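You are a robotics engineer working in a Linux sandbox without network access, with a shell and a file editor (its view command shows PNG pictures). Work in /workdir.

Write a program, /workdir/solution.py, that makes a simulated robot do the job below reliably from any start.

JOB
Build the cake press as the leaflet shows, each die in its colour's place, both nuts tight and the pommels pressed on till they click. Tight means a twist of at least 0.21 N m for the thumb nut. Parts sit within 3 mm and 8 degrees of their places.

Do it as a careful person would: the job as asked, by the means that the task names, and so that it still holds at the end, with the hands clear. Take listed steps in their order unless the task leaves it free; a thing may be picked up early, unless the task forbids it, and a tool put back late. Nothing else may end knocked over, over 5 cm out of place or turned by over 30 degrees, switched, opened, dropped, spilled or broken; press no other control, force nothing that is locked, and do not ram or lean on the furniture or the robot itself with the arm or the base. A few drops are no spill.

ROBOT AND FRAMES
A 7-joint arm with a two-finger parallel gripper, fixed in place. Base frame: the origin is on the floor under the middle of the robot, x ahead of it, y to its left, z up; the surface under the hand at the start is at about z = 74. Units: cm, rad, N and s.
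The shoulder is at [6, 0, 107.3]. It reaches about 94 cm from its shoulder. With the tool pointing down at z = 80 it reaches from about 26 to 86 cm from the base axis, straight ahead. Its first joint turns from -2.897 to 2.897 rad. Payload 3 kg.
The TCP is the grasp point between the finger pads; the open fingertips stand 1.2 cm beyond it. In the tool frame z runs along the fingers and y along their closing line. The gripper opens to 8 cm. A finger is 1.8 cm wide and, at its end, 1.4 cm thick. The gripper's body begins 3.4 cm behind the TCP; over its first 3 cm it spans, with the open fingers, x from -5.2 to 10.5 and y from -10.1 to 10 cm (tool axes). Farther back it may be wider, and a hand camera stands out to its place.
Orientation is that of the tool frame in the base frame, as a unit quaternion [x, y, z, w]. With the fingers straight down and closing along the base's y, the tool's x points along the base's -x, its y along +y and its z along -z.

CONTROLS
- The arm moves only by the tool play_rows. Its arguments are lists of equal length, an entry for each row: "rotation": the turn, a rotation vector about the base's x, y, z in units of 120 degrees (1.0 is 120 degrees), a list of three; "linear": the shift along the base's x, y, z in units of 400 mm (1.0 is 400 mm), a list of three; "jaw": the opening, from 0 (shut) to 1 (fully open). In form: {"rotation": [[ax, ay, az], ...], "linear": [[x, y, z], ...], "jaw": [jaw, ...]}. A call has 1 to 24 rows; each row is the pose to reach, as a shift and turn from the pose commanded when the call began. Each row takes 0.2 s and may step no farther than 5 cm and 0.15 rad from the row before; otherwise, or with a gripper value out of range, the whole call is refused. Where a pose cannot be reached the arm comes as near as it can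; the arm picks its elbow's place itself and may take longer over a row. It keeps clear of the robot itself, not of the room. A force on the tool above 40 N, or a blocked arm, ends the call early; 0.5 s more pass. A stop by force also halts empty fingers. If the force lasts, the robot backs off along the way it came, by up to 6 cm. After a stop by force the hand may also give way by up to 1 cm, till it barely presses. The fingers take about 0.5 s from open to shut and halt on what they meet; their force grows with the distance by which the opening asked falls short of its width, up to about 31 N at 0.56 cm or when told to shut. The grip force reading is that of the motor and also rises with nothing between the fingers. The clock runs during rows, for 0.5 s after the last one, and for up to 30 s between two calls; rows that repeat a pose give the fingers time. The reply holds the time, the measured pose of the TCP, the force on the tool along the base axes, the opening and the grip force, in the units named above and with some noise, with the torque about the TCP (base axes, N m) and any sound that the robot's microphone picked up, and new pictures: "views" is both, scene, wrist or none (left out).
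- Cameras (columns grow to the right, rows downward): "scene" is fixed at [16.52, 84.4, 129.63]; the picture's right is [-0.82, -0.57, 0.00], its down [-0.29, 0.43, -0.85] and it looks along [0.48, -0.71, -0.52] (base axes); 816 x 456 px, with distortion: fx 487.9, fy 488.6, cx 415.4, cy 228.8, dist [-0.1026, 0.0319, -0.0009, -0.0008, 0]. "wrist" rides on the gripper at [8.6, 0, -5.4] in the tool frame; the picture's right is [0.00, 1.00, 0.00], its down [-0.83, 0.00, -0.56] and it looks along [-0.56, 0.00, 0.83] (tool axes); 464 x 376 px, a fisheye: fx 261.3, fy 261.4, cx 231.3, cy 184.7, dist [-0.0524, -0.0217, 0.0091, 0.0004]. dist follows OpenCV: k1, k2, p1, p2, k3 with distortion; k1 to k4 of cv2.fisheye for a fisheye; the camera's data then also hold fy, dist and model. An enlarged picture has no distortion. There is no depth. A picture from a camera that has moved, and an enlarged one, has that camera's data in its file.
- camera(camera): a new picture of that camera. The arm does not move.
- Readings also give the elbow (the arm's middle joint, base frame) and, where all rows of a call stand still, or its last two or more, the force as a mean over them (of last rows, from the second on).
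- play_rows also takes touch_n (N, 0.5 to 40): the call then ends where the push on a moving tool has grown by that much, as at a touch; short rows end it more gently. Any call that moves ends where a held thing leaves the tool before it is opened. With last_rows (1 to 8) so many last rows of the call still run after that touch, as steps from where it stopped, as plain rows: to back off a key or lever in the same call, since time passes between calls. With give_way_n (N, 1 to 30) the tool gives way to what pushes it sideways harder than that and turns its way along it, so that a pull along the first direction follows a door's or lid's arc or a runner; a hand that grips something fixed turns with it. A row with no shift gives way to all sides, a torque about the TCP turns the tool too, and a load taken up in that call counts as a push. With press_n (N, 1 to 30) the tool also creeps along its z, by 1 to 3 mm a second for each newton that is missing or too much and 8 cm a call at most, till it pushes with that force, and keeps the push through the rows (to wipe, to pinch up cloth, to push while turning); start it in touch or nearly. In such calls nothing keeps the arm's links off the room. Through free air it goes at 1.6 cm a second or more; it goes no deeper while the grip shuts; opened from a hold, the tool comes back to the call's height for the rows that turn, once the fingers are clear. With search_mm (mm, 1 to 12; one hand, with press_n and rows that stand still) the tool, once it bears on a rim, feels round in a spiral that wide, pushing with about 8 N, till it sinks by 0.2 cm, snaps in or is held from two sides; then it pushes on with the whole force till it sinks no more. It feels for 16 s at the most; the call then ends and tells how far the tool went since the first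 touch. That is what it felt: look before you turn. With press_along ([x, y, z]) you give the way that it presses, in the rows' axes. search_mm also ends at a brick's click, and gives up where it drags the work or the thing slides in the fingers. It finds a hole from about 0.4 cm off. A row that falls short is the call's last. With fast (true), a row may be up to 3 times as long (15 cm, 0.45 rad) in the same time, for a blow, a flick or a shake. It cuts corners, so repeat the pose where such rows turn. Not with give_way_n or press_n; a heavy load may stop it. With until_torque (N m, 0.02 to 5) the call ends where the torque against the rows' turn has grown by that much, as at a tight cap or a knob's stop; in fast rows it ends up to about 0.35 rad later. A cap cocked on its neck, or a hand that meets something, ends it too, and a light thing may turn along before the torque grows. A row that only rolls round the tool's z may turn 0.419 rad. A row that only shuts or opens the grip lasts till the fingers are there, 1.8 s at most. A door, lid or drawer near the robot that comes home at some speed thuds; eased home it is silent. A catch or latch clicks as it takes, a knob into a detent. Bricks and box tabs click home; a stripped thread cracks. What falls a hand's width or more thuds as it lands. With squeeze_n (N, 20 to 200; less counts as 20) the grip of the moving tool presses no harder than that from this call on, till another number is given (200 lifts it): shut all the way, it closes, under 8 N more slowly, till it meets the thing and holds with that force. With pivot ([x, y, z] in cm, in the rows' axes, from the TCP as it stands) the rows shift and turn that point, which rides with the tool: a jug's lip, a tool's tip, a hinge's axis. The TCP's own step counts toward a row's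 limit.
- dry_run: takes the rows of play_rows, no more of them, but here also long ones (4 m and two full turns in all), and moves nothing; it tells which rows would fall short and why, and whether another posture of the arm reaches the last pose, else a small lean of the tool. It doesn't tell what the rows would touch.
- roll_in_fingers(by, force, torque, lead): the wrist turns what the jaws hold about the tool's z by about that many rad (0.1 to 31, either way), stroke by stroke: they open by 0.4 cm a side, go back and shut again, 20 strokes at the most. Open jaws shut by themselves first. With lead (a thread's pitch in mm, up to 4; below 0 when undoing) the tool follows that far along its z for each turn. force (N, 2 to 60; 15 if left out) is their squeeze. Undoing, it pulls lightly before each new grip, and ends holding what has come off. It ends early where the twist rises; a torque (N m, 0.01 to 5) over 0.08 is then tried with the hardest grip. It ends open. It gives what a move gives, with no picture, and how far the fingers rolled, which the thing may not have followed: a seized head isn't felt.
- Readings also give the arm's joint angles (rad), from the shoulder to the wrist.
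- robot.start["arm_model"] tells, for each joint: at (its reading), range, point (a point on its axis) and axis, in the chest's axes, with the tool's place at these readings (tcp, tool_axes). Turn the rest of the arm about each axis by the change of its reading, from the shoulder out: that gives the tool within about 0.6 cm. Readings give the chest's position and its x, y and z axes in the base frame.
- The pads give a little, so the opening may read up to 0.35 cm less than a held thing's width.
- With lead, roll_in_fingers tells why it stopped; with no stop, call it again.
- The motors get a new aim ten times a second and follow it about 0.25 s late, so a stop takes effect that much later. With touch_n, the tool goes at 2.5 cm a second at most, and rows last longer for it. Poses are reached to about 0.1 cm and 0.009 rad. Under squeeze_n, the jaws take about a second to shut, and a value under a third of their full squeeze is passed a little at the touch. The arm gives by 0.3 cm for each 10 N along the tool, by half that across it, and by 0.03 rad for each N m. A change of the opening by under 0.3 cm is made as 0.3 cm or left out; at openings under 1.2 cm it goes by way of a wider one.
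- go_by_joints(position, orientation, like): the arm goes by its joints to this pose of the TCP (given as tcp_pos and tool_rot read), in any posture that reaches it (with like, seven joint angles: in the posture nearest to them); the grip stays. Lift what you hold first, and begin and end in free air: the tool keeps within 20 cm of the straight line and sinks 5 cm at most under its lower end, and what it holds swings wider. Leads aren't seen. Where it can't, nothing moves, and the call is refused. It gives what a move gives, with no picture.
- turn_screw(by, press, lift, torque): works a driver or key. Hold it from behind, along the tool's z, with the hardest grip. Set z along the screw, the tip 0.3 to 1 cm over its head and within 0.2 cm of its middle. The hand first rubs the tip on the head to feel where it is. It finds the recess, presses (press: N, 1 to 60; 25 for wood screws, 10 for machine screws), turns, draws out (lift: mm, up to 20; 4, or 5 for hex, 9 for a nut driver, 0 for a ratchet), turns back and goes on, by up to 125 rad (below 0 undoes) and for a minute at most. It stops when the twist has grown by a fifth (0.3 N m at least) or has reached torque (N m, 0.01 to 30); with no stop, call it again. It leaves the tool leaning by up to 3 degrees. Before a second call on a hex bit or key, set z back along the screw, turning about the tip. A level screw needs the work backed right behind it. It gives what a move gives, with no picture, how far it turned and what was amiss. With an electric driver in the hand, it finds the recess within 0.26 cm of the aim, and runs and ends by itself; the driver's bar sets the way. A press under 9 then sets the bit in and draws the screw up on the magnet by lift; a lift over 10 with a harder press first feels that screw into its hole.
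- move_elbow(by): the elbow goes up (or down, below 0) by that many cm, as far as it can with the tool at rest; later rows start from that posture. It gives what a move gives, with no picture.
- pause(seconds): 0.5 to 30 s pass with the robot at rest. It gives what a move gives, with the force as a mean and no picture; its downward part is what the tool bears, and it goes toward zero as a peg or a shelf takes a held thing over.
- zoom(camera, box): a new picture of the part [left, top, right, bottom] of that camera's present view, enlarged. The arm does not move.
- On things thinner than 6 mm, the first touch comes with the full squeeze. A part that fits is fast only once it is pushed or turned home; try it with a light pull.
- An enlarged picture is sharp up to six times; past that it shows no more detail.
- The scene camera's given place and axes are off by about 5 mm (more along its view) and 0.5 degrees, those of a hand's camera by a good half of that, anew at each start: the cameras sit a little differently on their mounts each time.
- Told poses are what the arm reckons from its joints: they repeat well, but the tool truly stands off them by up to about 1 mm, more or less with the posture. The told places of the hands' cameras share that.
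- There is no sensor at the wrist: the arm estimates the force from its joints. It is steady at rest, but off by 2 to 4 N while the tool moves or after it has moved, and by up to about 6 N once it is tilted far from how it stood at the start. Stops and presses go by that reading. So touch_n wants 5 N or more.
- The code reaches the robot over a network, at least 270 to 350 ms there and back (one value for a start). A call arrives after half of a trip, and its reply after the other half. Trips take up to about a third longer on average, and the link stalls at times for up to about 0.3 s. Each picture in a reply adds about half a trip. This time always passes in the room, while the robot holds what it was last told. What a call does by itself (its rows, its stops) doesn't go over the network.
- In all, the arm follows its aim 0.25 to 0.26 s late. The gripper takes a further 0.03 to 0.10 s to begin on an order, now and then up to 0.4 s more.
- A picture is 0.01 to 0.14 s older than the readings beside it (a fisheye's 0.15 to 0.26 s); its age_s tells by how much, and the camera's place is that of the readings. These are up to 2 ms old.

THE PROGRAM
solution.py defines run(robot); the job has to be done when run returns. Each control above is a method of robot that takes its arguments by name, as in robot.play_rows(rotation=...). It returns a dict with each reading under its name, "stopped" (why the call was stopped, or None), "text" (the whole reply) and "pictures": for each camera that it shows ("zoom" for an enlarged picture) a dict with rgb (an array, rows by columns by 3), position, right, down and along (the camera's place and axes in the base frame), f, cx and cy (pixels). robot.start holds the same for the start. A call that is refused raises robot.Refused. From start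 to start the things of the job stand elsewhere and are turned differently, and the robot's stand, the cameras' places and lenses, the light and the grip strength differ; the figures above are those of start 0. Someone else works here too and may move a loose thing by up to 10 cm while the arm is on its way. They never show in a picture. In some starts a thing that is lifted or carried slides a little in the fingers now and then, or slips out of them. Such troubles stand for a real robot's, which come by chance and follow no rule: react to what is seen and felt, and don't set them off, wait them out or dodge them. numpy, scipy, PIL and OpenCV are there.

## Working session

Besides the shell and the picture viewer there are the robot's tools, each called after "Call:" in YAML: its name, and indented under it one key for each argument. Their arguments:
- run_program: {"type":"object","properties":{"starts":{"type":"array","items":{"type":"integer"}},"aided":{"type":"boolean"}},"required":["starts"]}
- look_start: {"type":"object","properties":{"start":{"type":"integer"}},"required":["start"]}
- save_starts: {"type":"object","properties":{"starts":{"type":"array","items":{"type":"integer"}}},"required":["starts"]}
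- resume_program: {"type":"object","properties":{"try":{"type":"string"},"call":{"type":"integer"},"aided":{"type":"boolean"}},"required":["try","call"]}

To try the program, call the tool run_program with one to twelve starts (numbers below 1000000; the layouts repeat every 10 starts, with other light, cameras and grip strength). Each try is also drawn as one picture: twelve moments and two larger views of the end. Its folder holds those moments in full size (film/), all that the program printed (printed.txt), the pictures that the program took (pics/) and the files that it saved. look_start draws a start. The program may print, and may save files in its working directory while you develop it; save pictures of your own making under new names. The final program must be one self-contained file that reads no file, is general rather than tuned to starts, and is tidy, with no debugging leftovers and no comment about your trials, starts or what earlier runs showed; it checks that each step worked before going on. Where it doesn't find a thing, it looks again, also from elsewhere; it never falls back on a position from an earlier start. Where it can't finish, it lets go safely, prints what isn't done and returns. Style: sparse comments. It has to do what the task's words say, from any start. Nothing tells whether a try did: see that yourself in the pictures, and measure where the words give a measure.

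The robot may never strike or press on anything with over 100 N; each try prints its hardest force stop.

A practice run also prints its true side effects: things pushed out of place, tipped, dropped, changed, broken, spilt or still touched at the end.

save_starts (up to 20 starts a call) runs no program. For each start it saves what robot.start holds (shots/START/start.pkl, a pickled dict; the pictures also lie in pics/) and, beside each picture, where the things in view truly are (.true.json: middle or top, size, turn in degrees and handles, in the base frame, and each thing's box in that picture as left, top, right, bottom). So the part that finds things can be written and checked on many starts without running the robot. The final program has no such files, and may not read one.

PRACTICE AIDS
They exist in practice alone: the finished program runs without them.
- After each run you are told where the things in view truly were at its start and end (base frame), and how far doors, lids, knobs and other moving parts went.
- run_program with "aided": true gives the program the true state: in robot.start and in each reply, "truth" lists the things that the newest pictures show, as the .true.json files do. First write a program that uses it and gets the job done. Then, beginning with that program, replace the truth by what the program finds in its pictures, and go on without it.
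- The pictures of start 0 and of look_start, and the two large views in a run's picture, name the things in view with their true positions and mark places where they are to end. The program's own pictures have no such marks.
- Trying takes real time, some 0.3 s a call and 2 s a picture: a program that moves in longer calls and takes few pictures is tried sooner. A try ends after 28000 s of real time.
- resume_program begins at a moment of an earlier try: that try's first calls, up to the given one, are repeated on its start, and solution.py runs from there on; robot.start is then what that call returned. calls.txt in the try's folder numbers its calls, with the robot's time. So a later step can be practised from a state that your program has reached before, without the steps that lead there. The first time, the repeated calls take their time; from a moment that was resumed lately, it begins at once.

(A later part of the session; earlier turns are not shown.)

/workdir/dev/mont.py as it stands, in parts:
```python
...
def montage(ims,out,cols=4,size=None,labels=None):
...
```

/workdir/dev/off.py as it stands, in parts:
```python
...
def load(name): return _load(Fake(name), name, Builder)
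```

```bash
cd /workdir; cat src/j_handle.py src/k_job.py
```

```text
class Handler(Bench):
    """Picks parts up and sets them down."""

    def refind(self, thing):
        """Looks over the place where a part was last seen, and returns it as it stands now."""
        room, place = self.room, thing.pose.p
        radius = np.clip(apart(place, self.arm.shoulder) - 9, 30, 72)
        spot = level(self.arm.shoulder + radius * heading(self.arm.bearing(place)), room.table + 27)
        self.travel(room.lifted(self.arm.at(spot), self.boxes(), room.obstacles(), 3))
        self.arm.raise_elbow()
        ground = Ground(self.eye.look(), room.table)
        if thing.kind.length:
            room.things.remove(thing)
        self.take_stock(ground)
        if not self.loose(thing.kind):
            raise Trouble(f'the {thing.kind.name} is no longer where it was seen')
        return min(self.loose(thing.kind), key=lambda t: apart(t.pose.p, place))

    def loose(self, kind):
        return [thing for thing in self.room.things if thing.kind is kind and not thing.fitted]

    def gape(self, kind):
        return min(kind.width + (2.2 if kind is PLUNGERS else 1.5), 8)

    def grasp_for(self, thing, margin=0.15):
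        """The hand's pose for a part: upright if the arm reaches, else leaning as little as it can."""
        kind, arm = thing.kind, self.arm
        point = thing.pose.p + (kind.tips + 1.2) * Z
        boxes = hand_boxes(self.gape(kind))
        if kind.length:
            for lean in (0, 0.06, 0.12):
                twists = thing.pose.yaw - arm.bearing(point) + np.pi * np.arange(-2, 3)
                grasp = self.room.best([(arm.at(point, t, lean), 0.1 * abs(t - 0.3)) for t in twists if -2 < t < 3.5],
                                       boxes, [thing], margin)
                if grasp:
                    return grasp
            return None
        grasp = self.room.best(self.all_round(point), boxes, [thing], margin)
        for lean in np.radians([8, -8, 15, -15, 22, -22, 30, 37, 44, 50]):
            if grasp:
                break
            centre = thing.pose.p + max(kind.tips + 0.9, 0.2 + 1.2 * np.cos(lean) + 0.9 * abs(np.sin(lean))) * Z
            grasp = self.room.best([(arm.at(centre, twist, lean), 0.3 * twist) for twist in (0, np.pi)], boxes, [thing], margin)
        return grasp

    def sight(self, thing, reach):
        """Fits a part that stands on the table in a close picture."""
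        kind, pose = thing.kind, thing.pose
        view = self.eye.look(np.vstack([thing.points() + shift for shift in ball(0 * Z, reach + 0.3)]))
        spins = [a * Z for a in np.arange(-4, 5) * 0.012] if kind.length else [0 * Z]
        return search(view, kind.shape, pose, [1, 1, 0.1, 0, 0, 0.04 * bool(kind.length)],
                      [(X, reach), (Y, reach)], 0.12 if kind.length else 0.07, spins=spins)

    def pick(self, thing):
        arm, kind = self.arm, thing.kind
        arm.jaw = self.gape(kind)
        for rise, reach in ((9, 1.3), (1.2, 0.5)) if kind.length else ((1.2, 0.9),):
            grasp = self.grasp_for(thing)
            if not grasp:
                raise Trouble(f'the hand cannot get at the {kind.name}')
            back = Pose(-(kind.height - kind.tips + rise) * Z)
            self.travel(grasp @ back)
            pose, support = self.sight(thing, reach)
            note('sight', kind.name, support, pose.p - thing.pose.p, np.degrees(pose.yaw - thing.pose.yaw), np.degrees(arm.stance(grasp)[3:]))
            if support < 0.45:
                raise Trouble(f'the {kind.name} is no longer where it was seen')
            grasp, thing.pose = pose @ thing.pose.inverse() @ grasp, pose
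        arm.go(grasp @ back, step=1)
        arm.creep(grasp)
        arm.grip(0)
        note('grip', arm.opening, arm.reading['grasp_force'])
        if not -0.4 < arm.opening - kind.width < 0.2:
            arm.grip(self.gape(kind))
            arm.creep(grasp @ back)
            raise Trouble(f'the grasp missed the {kind.name}')
        inside = arm.pose.inverse() @ thing.pose
        self.held = Thing(kind, inside.moved(-(inside.p[1] - 0) * Y))
        self.room.things.remove(thing)
        if kind is PLATE and thing.pose.p[2] > self.room.table + 0.6:
            self.room.things.append(Thing(REST, thing.pose.moved(-REST.height * Z)))
        arm.creep(grasp.moved(1.5 * Z))
        self.check_hold()

    def check_hold(self):
        """Measures how the part sits in the fingers."""
        arm, held = self.arm, self.held
        kind, hand = held.kind, arm.pose
        if arm.opening < kind.width - 0.5:
            raise Trouble(f'the {kind.name} has slipped out of the fingers')
        points = held.points()
        view = self.eye.look(hand.out(np.vstack([points + shift for shift in ball(0 * Z, 0.5)])))
        spread = [0.3, 0.1, 0.3, 0.01, 0.06, 0.02 * bool(kind.length)]
        pose, support = search(view, kind.shape, hand @ held.pose, spread, [(hand.R[:, 0], 0.5), (hand.R[:, 2], 0.5)],
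                               0.06, hand.R)
        inside = hand.inverse() @ pose
        note('hold', kind.name, support, inside.p, inside.p - held.pose.p, np.degrees(turn_of(inside.R @ held.pose.R.T)), arm.opening)
        if support < 0.4:
            raise Trouble(f'the {kind.name} does not sit right in the fingers')
        held.pose = inside

    def holding(self, pose):
        """The hand's pose that puts the held part at this pose."""
        return pose @ self.held.pose.inverse()

    def let_go(self, fitted):
        arm, held = self.arm, self.held
        thing = Thing(held.kind, arm.pose @ held.pose, fitted)
        self.held = None
        self.room.things.append(thing)
        arm.grip(min(arm.opening + 1.2, 8))
        arm.creep(arm.aim @ Pose(-(held.kind.height - held.kind.tips + 0.8) * Z))
        return thing


@dataclass
class Step:
    """One part going on; heights are those of its underside over the base's top."""
    kind: Kind
    along: float
    seat: float
    rims: tuple             # heights at which it has to enter something, the first one first
    top: object             # what shows of it when it sits
    target: object = None   # what shows of its seat
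    target_at: float = 0.0
    tap: float = 0.0        # the opening at which the fingertips can press on it

    @property
    def entry(self):
        return self.rims[0]


def leaflet():
    stations, stem_top = (0, -PITCH, PITCH), RED.height + PLUNGERS.height
    bar_top = SHOULDER + BAR.height
    return [Step(PLATE, 0, 0, (STUD_TOP, SHOULDER), PLATE.shape),
            *(Step(kind, x, 0, (PLATE.height, PEG.height), DIE_TOP, PEG)
              for kind, x in zip((RED, YELLOW, GREEN), stations)),
            *(Step(TUBES, x, 0, (RED.height, PLATE.height), TUBE_TOP, DIE_TOP, tap=3.4) for x in stations),
            *(Step(PLUNGERS, x, RED.height, (TUBES.height,), STEM_TOP, TUBE_TOP) for x in stations),
            Step(BAR, 0, SHOULDER, (stem_top, STUD_TOP), BAR.shape),
            *(Step(BUSHES, x, SHOULDER, (stem_top, bar_top), FLANGE, STEM_TOP, RED.height, 1.4) for x in stations),
            *(Step(NUTS, x, bar_top, (STUD_TOP,), NUT, STUD) for x in (-SPAN, SPAN)),
            *(Step(POMMELS, x, stem_top - 1.5, (stem_top,), POMMEL, STEM_TOP, RED.height) for x in stations)]


class Builder(Handler):

    def seat_of(self, step):
        return self.base.pose @ Pose(np.array([step.along, 0, step.seat]))

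    def turned_for(self, step):
        """The held part's pose on its seat, turned so that the hand has most room."""
        seat, held = self.seat_of(step), self.held
        if held.kind.length:
            choices = [seat.moved(0, spin * Z) for spin in (0, np.pi)]
        else:
            choices = [seat.moved(0, spin * Z) for spin in np.radians(np.arange(0, 360, 5))]
        hands = [self.holding(pose) for pose in choices]
        twists = [self.arm.stance(hand)[3] for hand in hands]
        boxes = hand_boxes(min(held.kind.width + 1.2, 8))
        but = [t for t in self.room.things if t.fitted and t.covers(seat.p, 0)]
        hand = self.room.best([(h, 0.1 * abs(t - 0.3) + 0.2 * (t > 2.9)) for h, t in zip(hands, twists)], boxes, but)
        if not hand:
            raise Trouble(f'the hand has no room to fit the {held.kind.name}')
        return hand @ held.pose

    def aim_round(self, step):
        """Measures, from just beside it, where a round part has to go."""
        seat = self.turned_for(step)
        hand = self.holding(seat.moved((step.entry - step.seat + 2.5) * Z))
        hand = hand.moved(-4.5 * hand.R[:, 0])
        self.travel(self.room.lifted(hand, self.boxes(), self.room.obstacles(unknown=False), 2.0))
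        target = self.base.pose @ Pose(np.array([step.along, 0, step.target_at]))
        centre = level(target.p, self.base.pose.p[2] + step.entry)
        view = self.eye.look(ball(centre, min(step.target.radius, step.kind.width / 2) + 0.9), self.load())
        pose, support = search(view, step.target, target, [0.5, 0.5, 0.05, 0, 0, 0], [(X, 0.45), (Y, 0.45)], 0.04)
        note('target', step.kind.name, support, self.base.pose.R.T @ (pose.p - target.p), np.degrees(self.arm.stance(hand)[3]))
        if support < 0.4:
            raise Trouble(f'the seat of the {step.kind.name} is not as expected')
        return seat.moved(pose.p - target.p)

    def aim_long(self, step):
        return self.turned_for(step)

    def height(self):
        return (self.arm.pose @ self.held.pose).p[2] - self.base.pose.p[2]

    def at_height(self, pose, height):
        """The hand's pose that holds the part straight over this pose, at a height above the base."""
        return self.holding(Pose(level(pose.p, self.base.pose.p[2] + height), pose.R))

    def bear_down(self, goal, force):
        """Goes down to the goal and on, until the hand pushes with this force."""
        arm = self.arm
        goal = goal.moved(-(0.4 + 0.06 * force) * Z)
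        return arm.follow([goal], max(0.12, arm.aim.gap(goal)[0] / 23.5), touch_n=force)

    def lower(self, step, seat):
        """Threads the held part onto its seat, and pushes it home where the fit is snug."""
        arm = self.arm
        self.travel(self.at_height(seat, step.entry + 1.0))
        self.check_hold()
        arm.go(self.at_height(seat, step.entry + 0.35), step=0.4)
        centre = Pose(self.seat_of(step).p, seat.R)
        path = [self.at_height(seat, step.entry - 0.3)]
        if step.kind is BUSHES:
            # The stem has some play: the bush draws it into the middle of the bar's hole.
            seat = centre
            path += [self.at_height(seat, step.rims[1] + 0.6)]
        if step.entry - step.seat > 3:
            path += [self.at_height(seat, max(step.seat + 1, step.rims[1] + 0.4))]
        if not arm.follow(path, 0.14, touch_n=6):
            self.bear_down(self.holding(seat), 6)
        note('lowered', step.kind.name, self.height() - step.seat, (arm.pose @ self.held.pose).p - seat.p, arm.reading['wrist_force'])
        if step.kind is NUTS:
            return
        if self.height() > step.seat + 0.12 and any(abs(self.height() - rim) < 0.15 for rim in step.rims):
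            arm.play([arm.aim] * 3, press_n=12, search_mm=2.5)
            note('searched', self.height() - step.seat, arm.reading['stopped'])
        if self.height() > step.seat + 0.12:
            self.bear_down(self.at_height(arm.pose @ self.held.pose, step.seat), 24)
            note('pushed', self.height() - step.seat, (arm.pose @ self.held.pose).p - seat.p, arm.reading.keys(), arm.reading['text'][-300:])
            arm.go(arm.aim.moved(level(self.holding(centre).p - arm.aim.p, 0.05)), step=0.1)

    def seen_on_seat(self, step, thing):
        """Looks at a part that was put on; returns by how much it stands proud, or None if it is not there."""
        seat = Pose(self.seat_of(step).p, thing.pose.R)
        rise = min(step.entry - step.seat, 2.0)
        points = Thing(step.kind, seat).points()
        points = points[points[:, 2] > seat.p[2] + step.kind.height - 2]
        view = self.eye.look(np.vstack([points + shift for shift in ball(rise / 2 * Z, 0.3 + rise / 2)]))
        pose, support = search(view, step.top, seat.moved((rise / 2 - 0.1) * Z), [0.1, 0.1, 0.3, 0, 0, 0.01],
                               [(X, 0.16), (Y, 0.16), (Z, rise / 2 + 0.2)], 0.08)
        note('seated', step.kind.name, support, self.base.pose.R.T @ (pose.p - seat.p))
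        if support < 0.4 or apart(pose.p, seat.p) > 0.4:
            return None
        thing.pose = pose
        return pose.p[2] - seat.p[2]

    def tap(self, step, thing, force):
        """Presses on a part with the fingertips; returns by how much it then stands proud."""
        arm, top = self.arm, thing.pose.p + step.kind.height * Z
        hand = Pose(top + 1.2 * Z, turn(swing(arm.aim.R[:, 2], -Z)) @ arm.aim.R)
        arm.go(hand.moved(0.7 * Z), step=0.5)
        arm.grip(step.tap)
        self.bear_down(hand.moved((self.seat_of(step).p[2] - thing.pose.p[2]) * Z), force)
        thing.pose.p[2] = arm.pose.p[2] - 1.2 - step.kind.height
        note('tapped', thing.pose.p - self.seat_of(step).p, arm.reading['text'][-300:])
        arm.go(hand.moved(0.8 * Z), step=0.5)
        return thing.pose.p[2] - self.seat_of(step).p[2]

    def screw(self, step):
        arm = self.arm
        thing = Thing(NUTS, arm.pose @ self.held.pose, True)
        grasp = self.held.pose.inverse()
        self.room.things.append(thing)
        self.held = None
        for by in (6.28, 12.56, 25, 25, 25):
            stopped = arm.call('roll_in_fingers', by=by, force=15, torque=0.3, lead=1.25)
            arm.jaw = arm.opening
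            note('rolled', by, arm.reading.keys(), arm.reading['text'])
            arm.grip(4.4)
            self.seen_on_seat(step, thing)
            if stopped:
                break
            arm.go(Pose(level(arm.aim.p, (thing.pose @ grasp).p[2]), arm.aim.R), step=0.3)
        arm.go(arm.aim.moved(2.5 * Z), step=0.5)
        self.seen_on_seat(step, thing)

    def fetch(self, kind):
        if not self.loose(kind):
            raise Trouble(f'no {kind.name} was found')
        near = min(self.loose(kind), key=lambda t: apart(t.pose.p, self.base.pose.p))
        self.pick(self.refind(near))
        if self.held.pose.R[2, 2] > -0.998:
            self.pick(self.park())

    def press_before(self, kind):
        """The press as it will stand when the last part of this kind is fetched."""
        steps = leaflet()
        last = max(i for i, step in enumerate(steps) if step.kind is kind)
        return [Thing(step.kind, self.seat_of(step), True) for step in steps[:last]]

    def park(self):
        """Stands the held part on a free place nearby, from which the upright hand can take it in its turn."""
        arm, room, held = self.arm, self.room, self.held
        part = arm.pose @ held.pose
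        part = Pose(level(part.p, room.table), turn(swing(part.R[:, 2], Z)) @ part.R)
        free, outline, choices = room.open_table(), held.outline()[::3], []
        for shift in grid((X, 33, 1.5), (Y, 33, 1.5)):
            if 33 < apart(part.p + shift, arm.shoulder) < 75:
                for spin in (0, -0.2, 0.2, -0.5, 0.5) if held.kind.length else (0,):
                    pose = part.moved(shift, (arm.bearing(part.p + shift) - arm.bearing(part.p) + spin) * Z)
                    gap = free(pose.out(outline))
                    if gap > 1.5:
                        choices.append((0.1 * np.linalg.norm(shift) + abs(spin) - min(gap, 5), pose))
        boxes = hand_boxes(self.gape(held.kind))
        for margin, (_, pose) in itertools.product((1.5, 0.3), sorted(choices, key=lambda c: c[0])[:300]):
            hand = self.holding(pose)
            with room.imagining(self.press_before(held.kind)):
                if arm.reaches(hand) and room.clearance(hand, boxes, room.obstacles()) > margin:
                    break
        else:
            raise Trouble(f'there is no free place for the {held.kind.name}')
        self.travel(hand.moved(1.5 * Z))
        self.check_hold()
        arm.follow([self.holding(pose.moved(-0.7 * Z))], 0.1, touch_n=5)
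        note('set down', (arm.pose @ held.pose).p, part.p, margin)
        thing = self.let_go(False)
        thing.pose = Pose(level(thing.pose.p, room.table), turn(thing.pose.yaw * Z))
        return thing

    def make_room(self):
        """Moves the parts aside that the growing press would keep the hand from."""
        kinds = list(dict.fromkeys(step.kind for step in leaflet()))
        for i, kind in enumerate(kinds):
            for thing in self.loose(kind):
                gone = [t for earlier in kinds[:i] for t in self.loose(earlier)]
                with self.room.imagining(self.press_before(kind), gone):
                    hemmed_in = not self.grasp_for(thing, 0.8)
                if hemmed_in:
                    note('make room', kind.name, thing.pose.p)
                    self.pick(self.refind(thing))
                    self.park()

    def fit_part(self, step):
        self.fetch(step.kind)
        self.lower(step, self.aim_long(step) if step.kind.length else self.aim_round(step))
        if step.kind is NUTS:
            return self.screw(step)
        thing = self.let_go(True)
        proud = self.seen_on_seat(step, thing)
        if proud is None:
            raise Trouble(f'the {step.kind.name} is not on its seat')
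        if step.kind is POMMELS:
            self.tap(step, thing, 30)
            self.seen_on_seat(step, thing)
        elif proud > 0.15 and self.tap(step, thing, 30) > 0.2:
            raise Trouble(f'the {step.kind.name} did not go home')

    def recover(self):
        """After a mishap, leaves the hand empty and clear of things."""
        arm, held = self.arm, self.held
        if held and arm.opening < held.kind.width - 0.5:
            self.room.things.append(Thing(held.kind, Pose(level(arm.pose.p, self.room.table))))
            self.held = None
        arm.follow([arm.aim.moved(3 * Z)], 0.5, touch_n=8)
```

```bash
cd /workdir; cat dev/build.sh dev/harness.py dev/t_job.py dev/state.py dev/off.py dev/pics.py dev/sheet.py dev/common.py; ls runs | tail -30
```

```text
#!/bin/bash
# build.sh [extra file]: development build
cd /workdir && cat src/[a-y]_*.py dev/state.py $1 dev/harness.py > solution.py && python -c "import ast;ast.parse(open('/workdir/solution.py').read())"


# ---- development only ----
import pickle as _pk, time as _tm
_T0 = _tm.time(); _N = [0]; _LOG = []
def _fmt(a):
    if isinstance(a, (float, np.floating)): return f'{a:.3f}'.rstrip('0').rstrip('.')
    if isinstance(a, (list, tuple, np.ndarray)): return '[' + ' '.join(_fmt(x) for x in a) + ']'
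    if isinstance(a, Pose): return _fmt(a.p) + _fmt(np.round(np.degrees(turn_of(a.R)), 2))
    return str(a)
def note(*a):
    with open('log.txt', 'a') as f: f.write(f'#{_C[0]} ' + ' '.join(_fmt(x) for x in a) + '\n')
def _overlay(v, shape, pose):
    im = np.clip(v.rgb * min(2.0, 110 / v.rgb.mean()), 0, 255).astype(np.uint8)
    P, N = v.edges(shape, pose)
    if len(P):
        o, w = v.offsets(P, N, 2); ok = (abs(o) < max(1.1 * v.pixel(P), .015)) & (w > .2)
        for u, g in zip(v.project(P), ok): cv2.circle(im, tuple(np.round(u * 16).astype(int)), 16, (0, 255, 255) if g else (255, 0, 255), -1, cv2.LINE_AA, 4)
    return im
_search = search
def search(view, shape, pose, *a, **k):
    r = _search(view, shape, pose, *a, **k)
    im = _overlay(view, shape, r[0]); _N[0] += 1
    cv2.putText(im, f'#{_C[0]} {r[1]:.2f}', (4, 20), 0, .7, (255, 255, 0), 2)
    cv2.imwrite(f'fit_{_C[0]:04d}_{_N[0]:03d}.jpg', im[..., ::-1])
    return r
_C = [0]
class _Spy:
    def __init__(s, r): s._r = r; s.start = r.start; s.Refused = r.Refused
    def __getattr__(s, n):
        f = getattr(s._r, n)
        def g(**k):
            _C[0] += 1
            r = f(**k)
            with open('raw.txt', 'a') as o:
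                o.write(f"#{_C[0]} {n} {len(k.get('jaw', []))} { {a: b for a, b in k.items() if a not in ('jaw', 'linear', 'rotation', 'box')} } " + ' '.join(_fmt(r.get(x)) for x in ('clock', 'tcp_pos', 'wrist_force', 'opening', 'grasp_force', 'joint angles', 'stopped') if x in r) + '\n')
            with open('texts.txt', 'a') as o: o.write(f"#{_C[0]} {n}\n{r['text']}\n")
            return r
        return g
_run = run
def run(robot):
    try: _run(_Spy(robot))
    finally: note('end', _tm.time() - _T0, _tm.process_time())

RESUME = None
ROOM = False
def run(robot):
    if RESUME:
        b = _load(robot, RESUME[0], Builder)
    else:
        b = Builder(robot)
        b.find_base(); b.gauge(); b.survey()
    if ROOM or not RESUME: b.make_room()
    for i, step in enumerate(leaflet()):
        if RESUME and i < RESUME[1]: continue
        _dump(b, f'state{i:02d}.pkl')
        for attempt in range(3):
            try: b.fit_part(step); break
            except Trouble as e:
                note('TROUBLE', e); _dump(b, 'trouble.pkl'); robot.camera(camera='scene')
                if b.held and b.arm.opening > b.held.kind.width - 0.5: return
                b.recover()
        else: return

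_KINDS = {k.name: k for k in (*ROUND, PLATE, BAR, STAND, REST)}
def _dump(b, name):
    import pickle
    th = lambda t: (t.kind.name, t.pose.p, t.pose.R, t.fitted)
    pickle.dump(dict(mount=(b.eye.mount.p, b.eye.mount.R), axes=b.eye.axes, lens=(b.eye.lens, b.eye.distortion, b.eye.size), table=b.room.table, things=[th(t) for t in b.room.things],
        held=th(b.held) if b.held else None, seen=b.room.seen, wood=b.room.wood, clutter=b.room.clutter, aim=(b.arm.aim.p, b.arm.aim.R), jaw=b.arm.jaw, shoulder=b.arm.shoulder), open(name, 'wb'))
    note('checkpoint', name)
def _load(robot, name, cls):
    import pickle
    d = pickle.load(open(name, 'rb')); th = lambda t: Thing(_KINDS[t[0]], Pose(t[1], t[2]), t[3])
    b = cls.__new__(cls); a = b.arm = Arm.__new__(Arm); e = b.eye = Eye.__new__(Eye)
    a.robot, a.reading, a.jaw, a.aim, a.shoulder = robot, robot.start, d['jaw'], Pose(*d['aim']), d['shoulder']
    if 'tcp_pos' not in a.reading: a.reading = robot.pause(seconds=0.5)
    if a.aim.gap(a.pose)[0] > 0.5: note('DIVERGED', a.aim.p, a.pose.p); a.aim = a.pose
    e.arm, e.axes, e.mount = a, d['axes'], Pose(*d['mount']); e.lens, e.distortion, e.size = d['lens']
    r = b.room = Room(a, d['table']); r.things = [th(t) for t in d['things']]; r.seen, r.wood, r.clutter = d['seen'], d['wood'], d['clutter']
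    b.base = [t for t in r.things if t.kind is STAND][0]; b.held = th(d['held']) if d['held'] else None
    return b
# offline: load a state without a robot
import sys; sys.path.insert(0,'/workdir/dev')
from common import *
exec(open('/workdir/dev/state.py').read())
def note(*a): print(*a)
class Fake:
    def __init__(s, name):
        d=pickle.load(open(name,'rb'))
        s.start=dict(tcp_pos=d['aim'][0], tool_rot=Rotation.from_matrix(d['aim'][1]).as_quat(), opening=d['jaw'])
def load(name): return _load(Fake(name), name, Builder)
# offline access to a run's enlarged pictures by call number
import sys; sys.path.insert(0,'/workdir/dev')
exec(open('/workdir/dev/off.py').read())
import re, os
from PIL import Image
MARGIN=.08
def views(run):
    calls=[]; tcp=None
    for l in open(f'{run}/raw.txt'):
        n=int(l.split()[0][1:])
        if ' zoom ' in l: calls.append((n,tcp,op))
        elif ' camera ' not in l:
            m=re.search(r'\} [\d.]+ \[([^\]]*)\] \[[^\]]*\] ([\d.]+)',l); tcp=np.array(m.group(1).split(),float); op=float(m.group(2))
    fs=sorted(glob.glob(f'{run}/pics/*_zoom.png'),key=lambda f:int(os.path.basename(f).split('_')[0]))
    assert len(fs)==len(calls),(len(fs),len(calls))
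    d=pickle.load(open(sorted(glob.glob(f'{run}/state*.pkl'))[-1],'rb')); mount=Pose(*d['mount'])
    def get(n):
        i=[c[0] for c in calls].index(n); s=json.load(open(fs[i][:-3]+'json')); s['rgb']=np.array(Image.open(fs[i]).convert('RGB'))
        t=Pose(calls[i][1],told(s).R); hand=Pose(t.p,t.R@d['axes'].T); cam=t@mount
        boxes=hand_boxes(calls[i][2])[:6]+np.array([[-MARGIN],[MARGIN]]); eye=hand.into(cam.p)
        def hidden(places):
            rays = hand.into(places) - eye
            cuts = (boxes[:, :, None] - eye) / np.where(np.abs(rays) < 1e-9, 1e-9, rays)
            enter, leave = cuts.min(1).max(-1), cuts.max(1).min(-1)
            return ((enter < np.minimum(leave, 1)) & (leave > 0)).any(0)
        v=View(s,cam,hidden); v.hand=hand
        return v
    return get,d
def centre_at(v,z):
    r=v.pose.R@np.r_[(v.size/2-v.centre)/v.f,1]; return v.pose.p+r*(z-v.pose.p[2])/r[2]
import sys,glob,cv2,re
sys.path.insert(0,'/workdir/dev')
from mont import montage
d=sys.argv[1]; lo,hi=int(sys.argv[2]),int(sys.argv[3]); size=int(sys.argv[4]) if len(sys.argv)>4 else 400
fs=[f for f in sorted(glob.glob(d+'/fit_*.jpg')) if lo<=int(re.search(r'fit_(\d+)',f).group(1))<=hi]
montage([cv2.imread(f)[...,::-1] for f in fs],'/tmp/m0.png',min(len(fs),max(1,1650//size)),size=size)
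import sys, glob, pickle, json
src=''.join(open(f).read() for f in sorted(glob.glob('/workdir/src/[a-y]_*.py')))
exec(compile(src,'src','exec'))
from mont import montage
def told(s): return Pose(np.array(s['position'],float),Rotation.from_matrix(np.array([s['right'],s['down'],s['along']]).T).as_matrix())
def overlay(v,shape,pose,k=1):
    im=np.clip(v.rgb*min(2.0,110/v.rgb.mean()),0,255).astype(np.uint8)
    im=cv2.resize(im,None,fx=k,fy=k,interpolation=cv2.INTER_CUBIC)
    P,N=v.edges(shape,pose)
    if len(P):
        o,w=v.offsets(P,N,2); ok=(abs(o)<max(1.1*v.pixel(P),.015))&(w>.2)
        for u,g in zip(v.project(P),ok): cv2.circle(im,tuple(np.round(((u+.5)*k-.5)*16).astype(int)),16,(0,255,255) if g else (255,0,255),-1,cv2.LINE_AA,4)
    return im
005_start0
005_start1
005_start2
005_start3
005_start4
005_start5
005_start6
005_start7
005_start8
005_start9
006_start0
007_start0
008_start0
009_start0
010_start0
011_start0
012_start0
013_start0
014_start0
015_start0
016_start0
017_start0
018_start0
019_start0
020_start0
021_start0
022_start1
022_start2
022_start3
022_start5
```

View /workdir/start0/pics/000_scene.png

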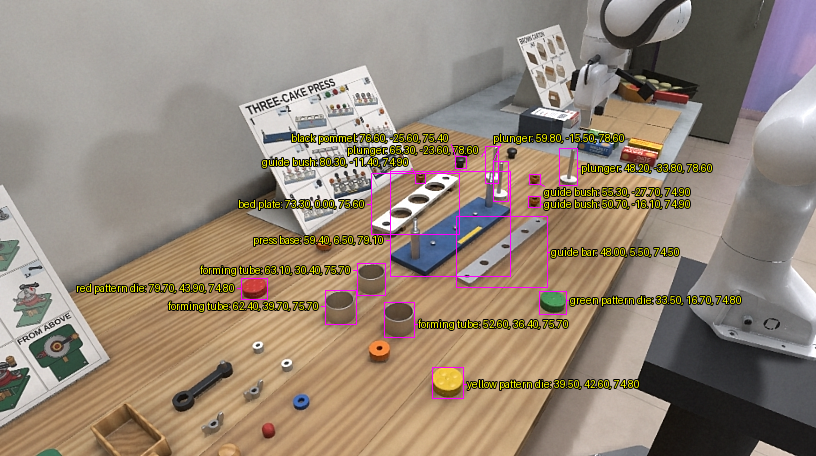

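```bash
cd /workdir; cat > /tmp/lf.py <<'E'
import pickle, numpy as np, sys, cv2
sys.path.insert(0,'dev')
from mont import montage
ims=[]
for i in range(10):
    d=pickle.load(open(f'runs/005_start{i}/shots.pkl','rb'))
    s=d[-1] if isinstance(d,list) else d['shots'][-1]
    print(i,type(d),s.keys() if hasattr(s,'keys') else len(s), s.get('tag'), np.shape(s['rgb']))
    ims.append(np.array(s['rgb'],np.uint8))
montage(ims[:6],'/tmp/m0.png',3,size=600)
montage(ims[6:],'/tmp/m1.png',3,size=600)
E
python /tmp/lf.py; cat dev/mont.py
```

```text
0 <class 'list'> dict_keys(['position', 'right', 'down', 'along', 'f', 'cx', 'cy', 'age_s', 'rgb', 'tag', 'p', 'q', 'joints', 'opening']) leaf (464, 464, 3)
1 <class 'list'> dict_keys(['position', 'right', 'down', 'along', 'f', 'cx', 'cy', 'age_s', 'rgb', 'tag', 'p', 'q', 'joints', 'opening']) leaf (464, 464, 3)
2 <class 'list'> dict_keys(['position', 'right', 'down', 'along', 'f', 'cx', 'cy', 'age_s', 'rgb', 'tag', 'p', 'q', 'joints', 'opening']) leaf (464, 464, 3)
3 <class 'list'> dict_keys(['position', 'right', 'down', 'along', 'f', 'cx', 'cy', 'age_s', 'rgb', 'tag', 'p', 'q', 'joints', 'opening']) leaf (464, 464, 3)
4 <class 'list'> dict_keys(['position', 'right', 'down', 'along', 'f', 'cx', 'cy', 'age_s', 'rgb', 'tag', 'p', 'q', 'joints', 'opening']) leaf (464, 464, 3)
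5 <class 'list'> dict_keys(['position', 'right', 'down', 'along', 'f', 'cx', 'cy', 'age_s', 'rgb', 'tag', 'p', 'q', 'joints', 'opening']) leaf (464, 464, 3)
6 <class 'list'> dict_keys(['position', 'right', 'down', 'along', 'f', 'cx', 'cy', 'age_s', 'rgb', 'tag', 'p', 'q', 'joints', 'opening']) leaf (464, 464, 3)
7 <class 'list'> dict_keys(['position', 'right', 'down', 'along', 'f', 'cx', 'cy', 'age_s', 'rgb', 'tag', 'p', 'q', 'joints', 'opening']) leaf (464, 464, 3)
8 <class 'list'> dict_keys(['position', 'right', 'down', 'along', 'f', 'cx', 'cy', 'age_s', 'rgb', 'tag', 'p', 'q', 'joints', 'opening']) leaf (464, 464, 3)
9 <class 'list'> dict_keys(['position', 'right', 'down', 'along', 'f', 'cx', 'cy', 'age_s', 'rgb', 'tag', 'p', 'q', 'joints', 'opening']) leaf (464, 464, 3)
import cv2, numpy as np, pickle, sys
def montage(ims,out,cols=4,size=None,labels=None):
    ims=[np.ascontiguousarray(i[...,::-1]) if i.ndim==3 else cv2.cvtColor(i,cv2.COLOR_GRAY2BGR) for i in ims]
    if size: ims=[cv2.resize(i,None,fx=size/i.shape[1],fy=size/i.shape[1],interpolation=cv2.INTER_AREA) for i in ims]
    H=max(i.shape[0] for i in ims); W=max(i.shape[1] for i in ims)
    ims=[cv2.copyMakeBorder(i,0,H-i.shape[0],0,W-i.shape[1],0) for i in ims]
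    if labels:
        for i,l in zip(ims,labels):
            cv2.putText(i,str(l),(4,14),0,0.5,(0,0,0),3); cv2.putText(i,str(l),(4,14),0,0.5,(0,255,255),1)
    while len(ims)%cols: ims.append(np.zeros_like(ims[0]))
    cv2.imwrite(out,np.vstack([np.hstack(ims[i:i+cols]) for i in range(0,len(ims),cols)]))
```

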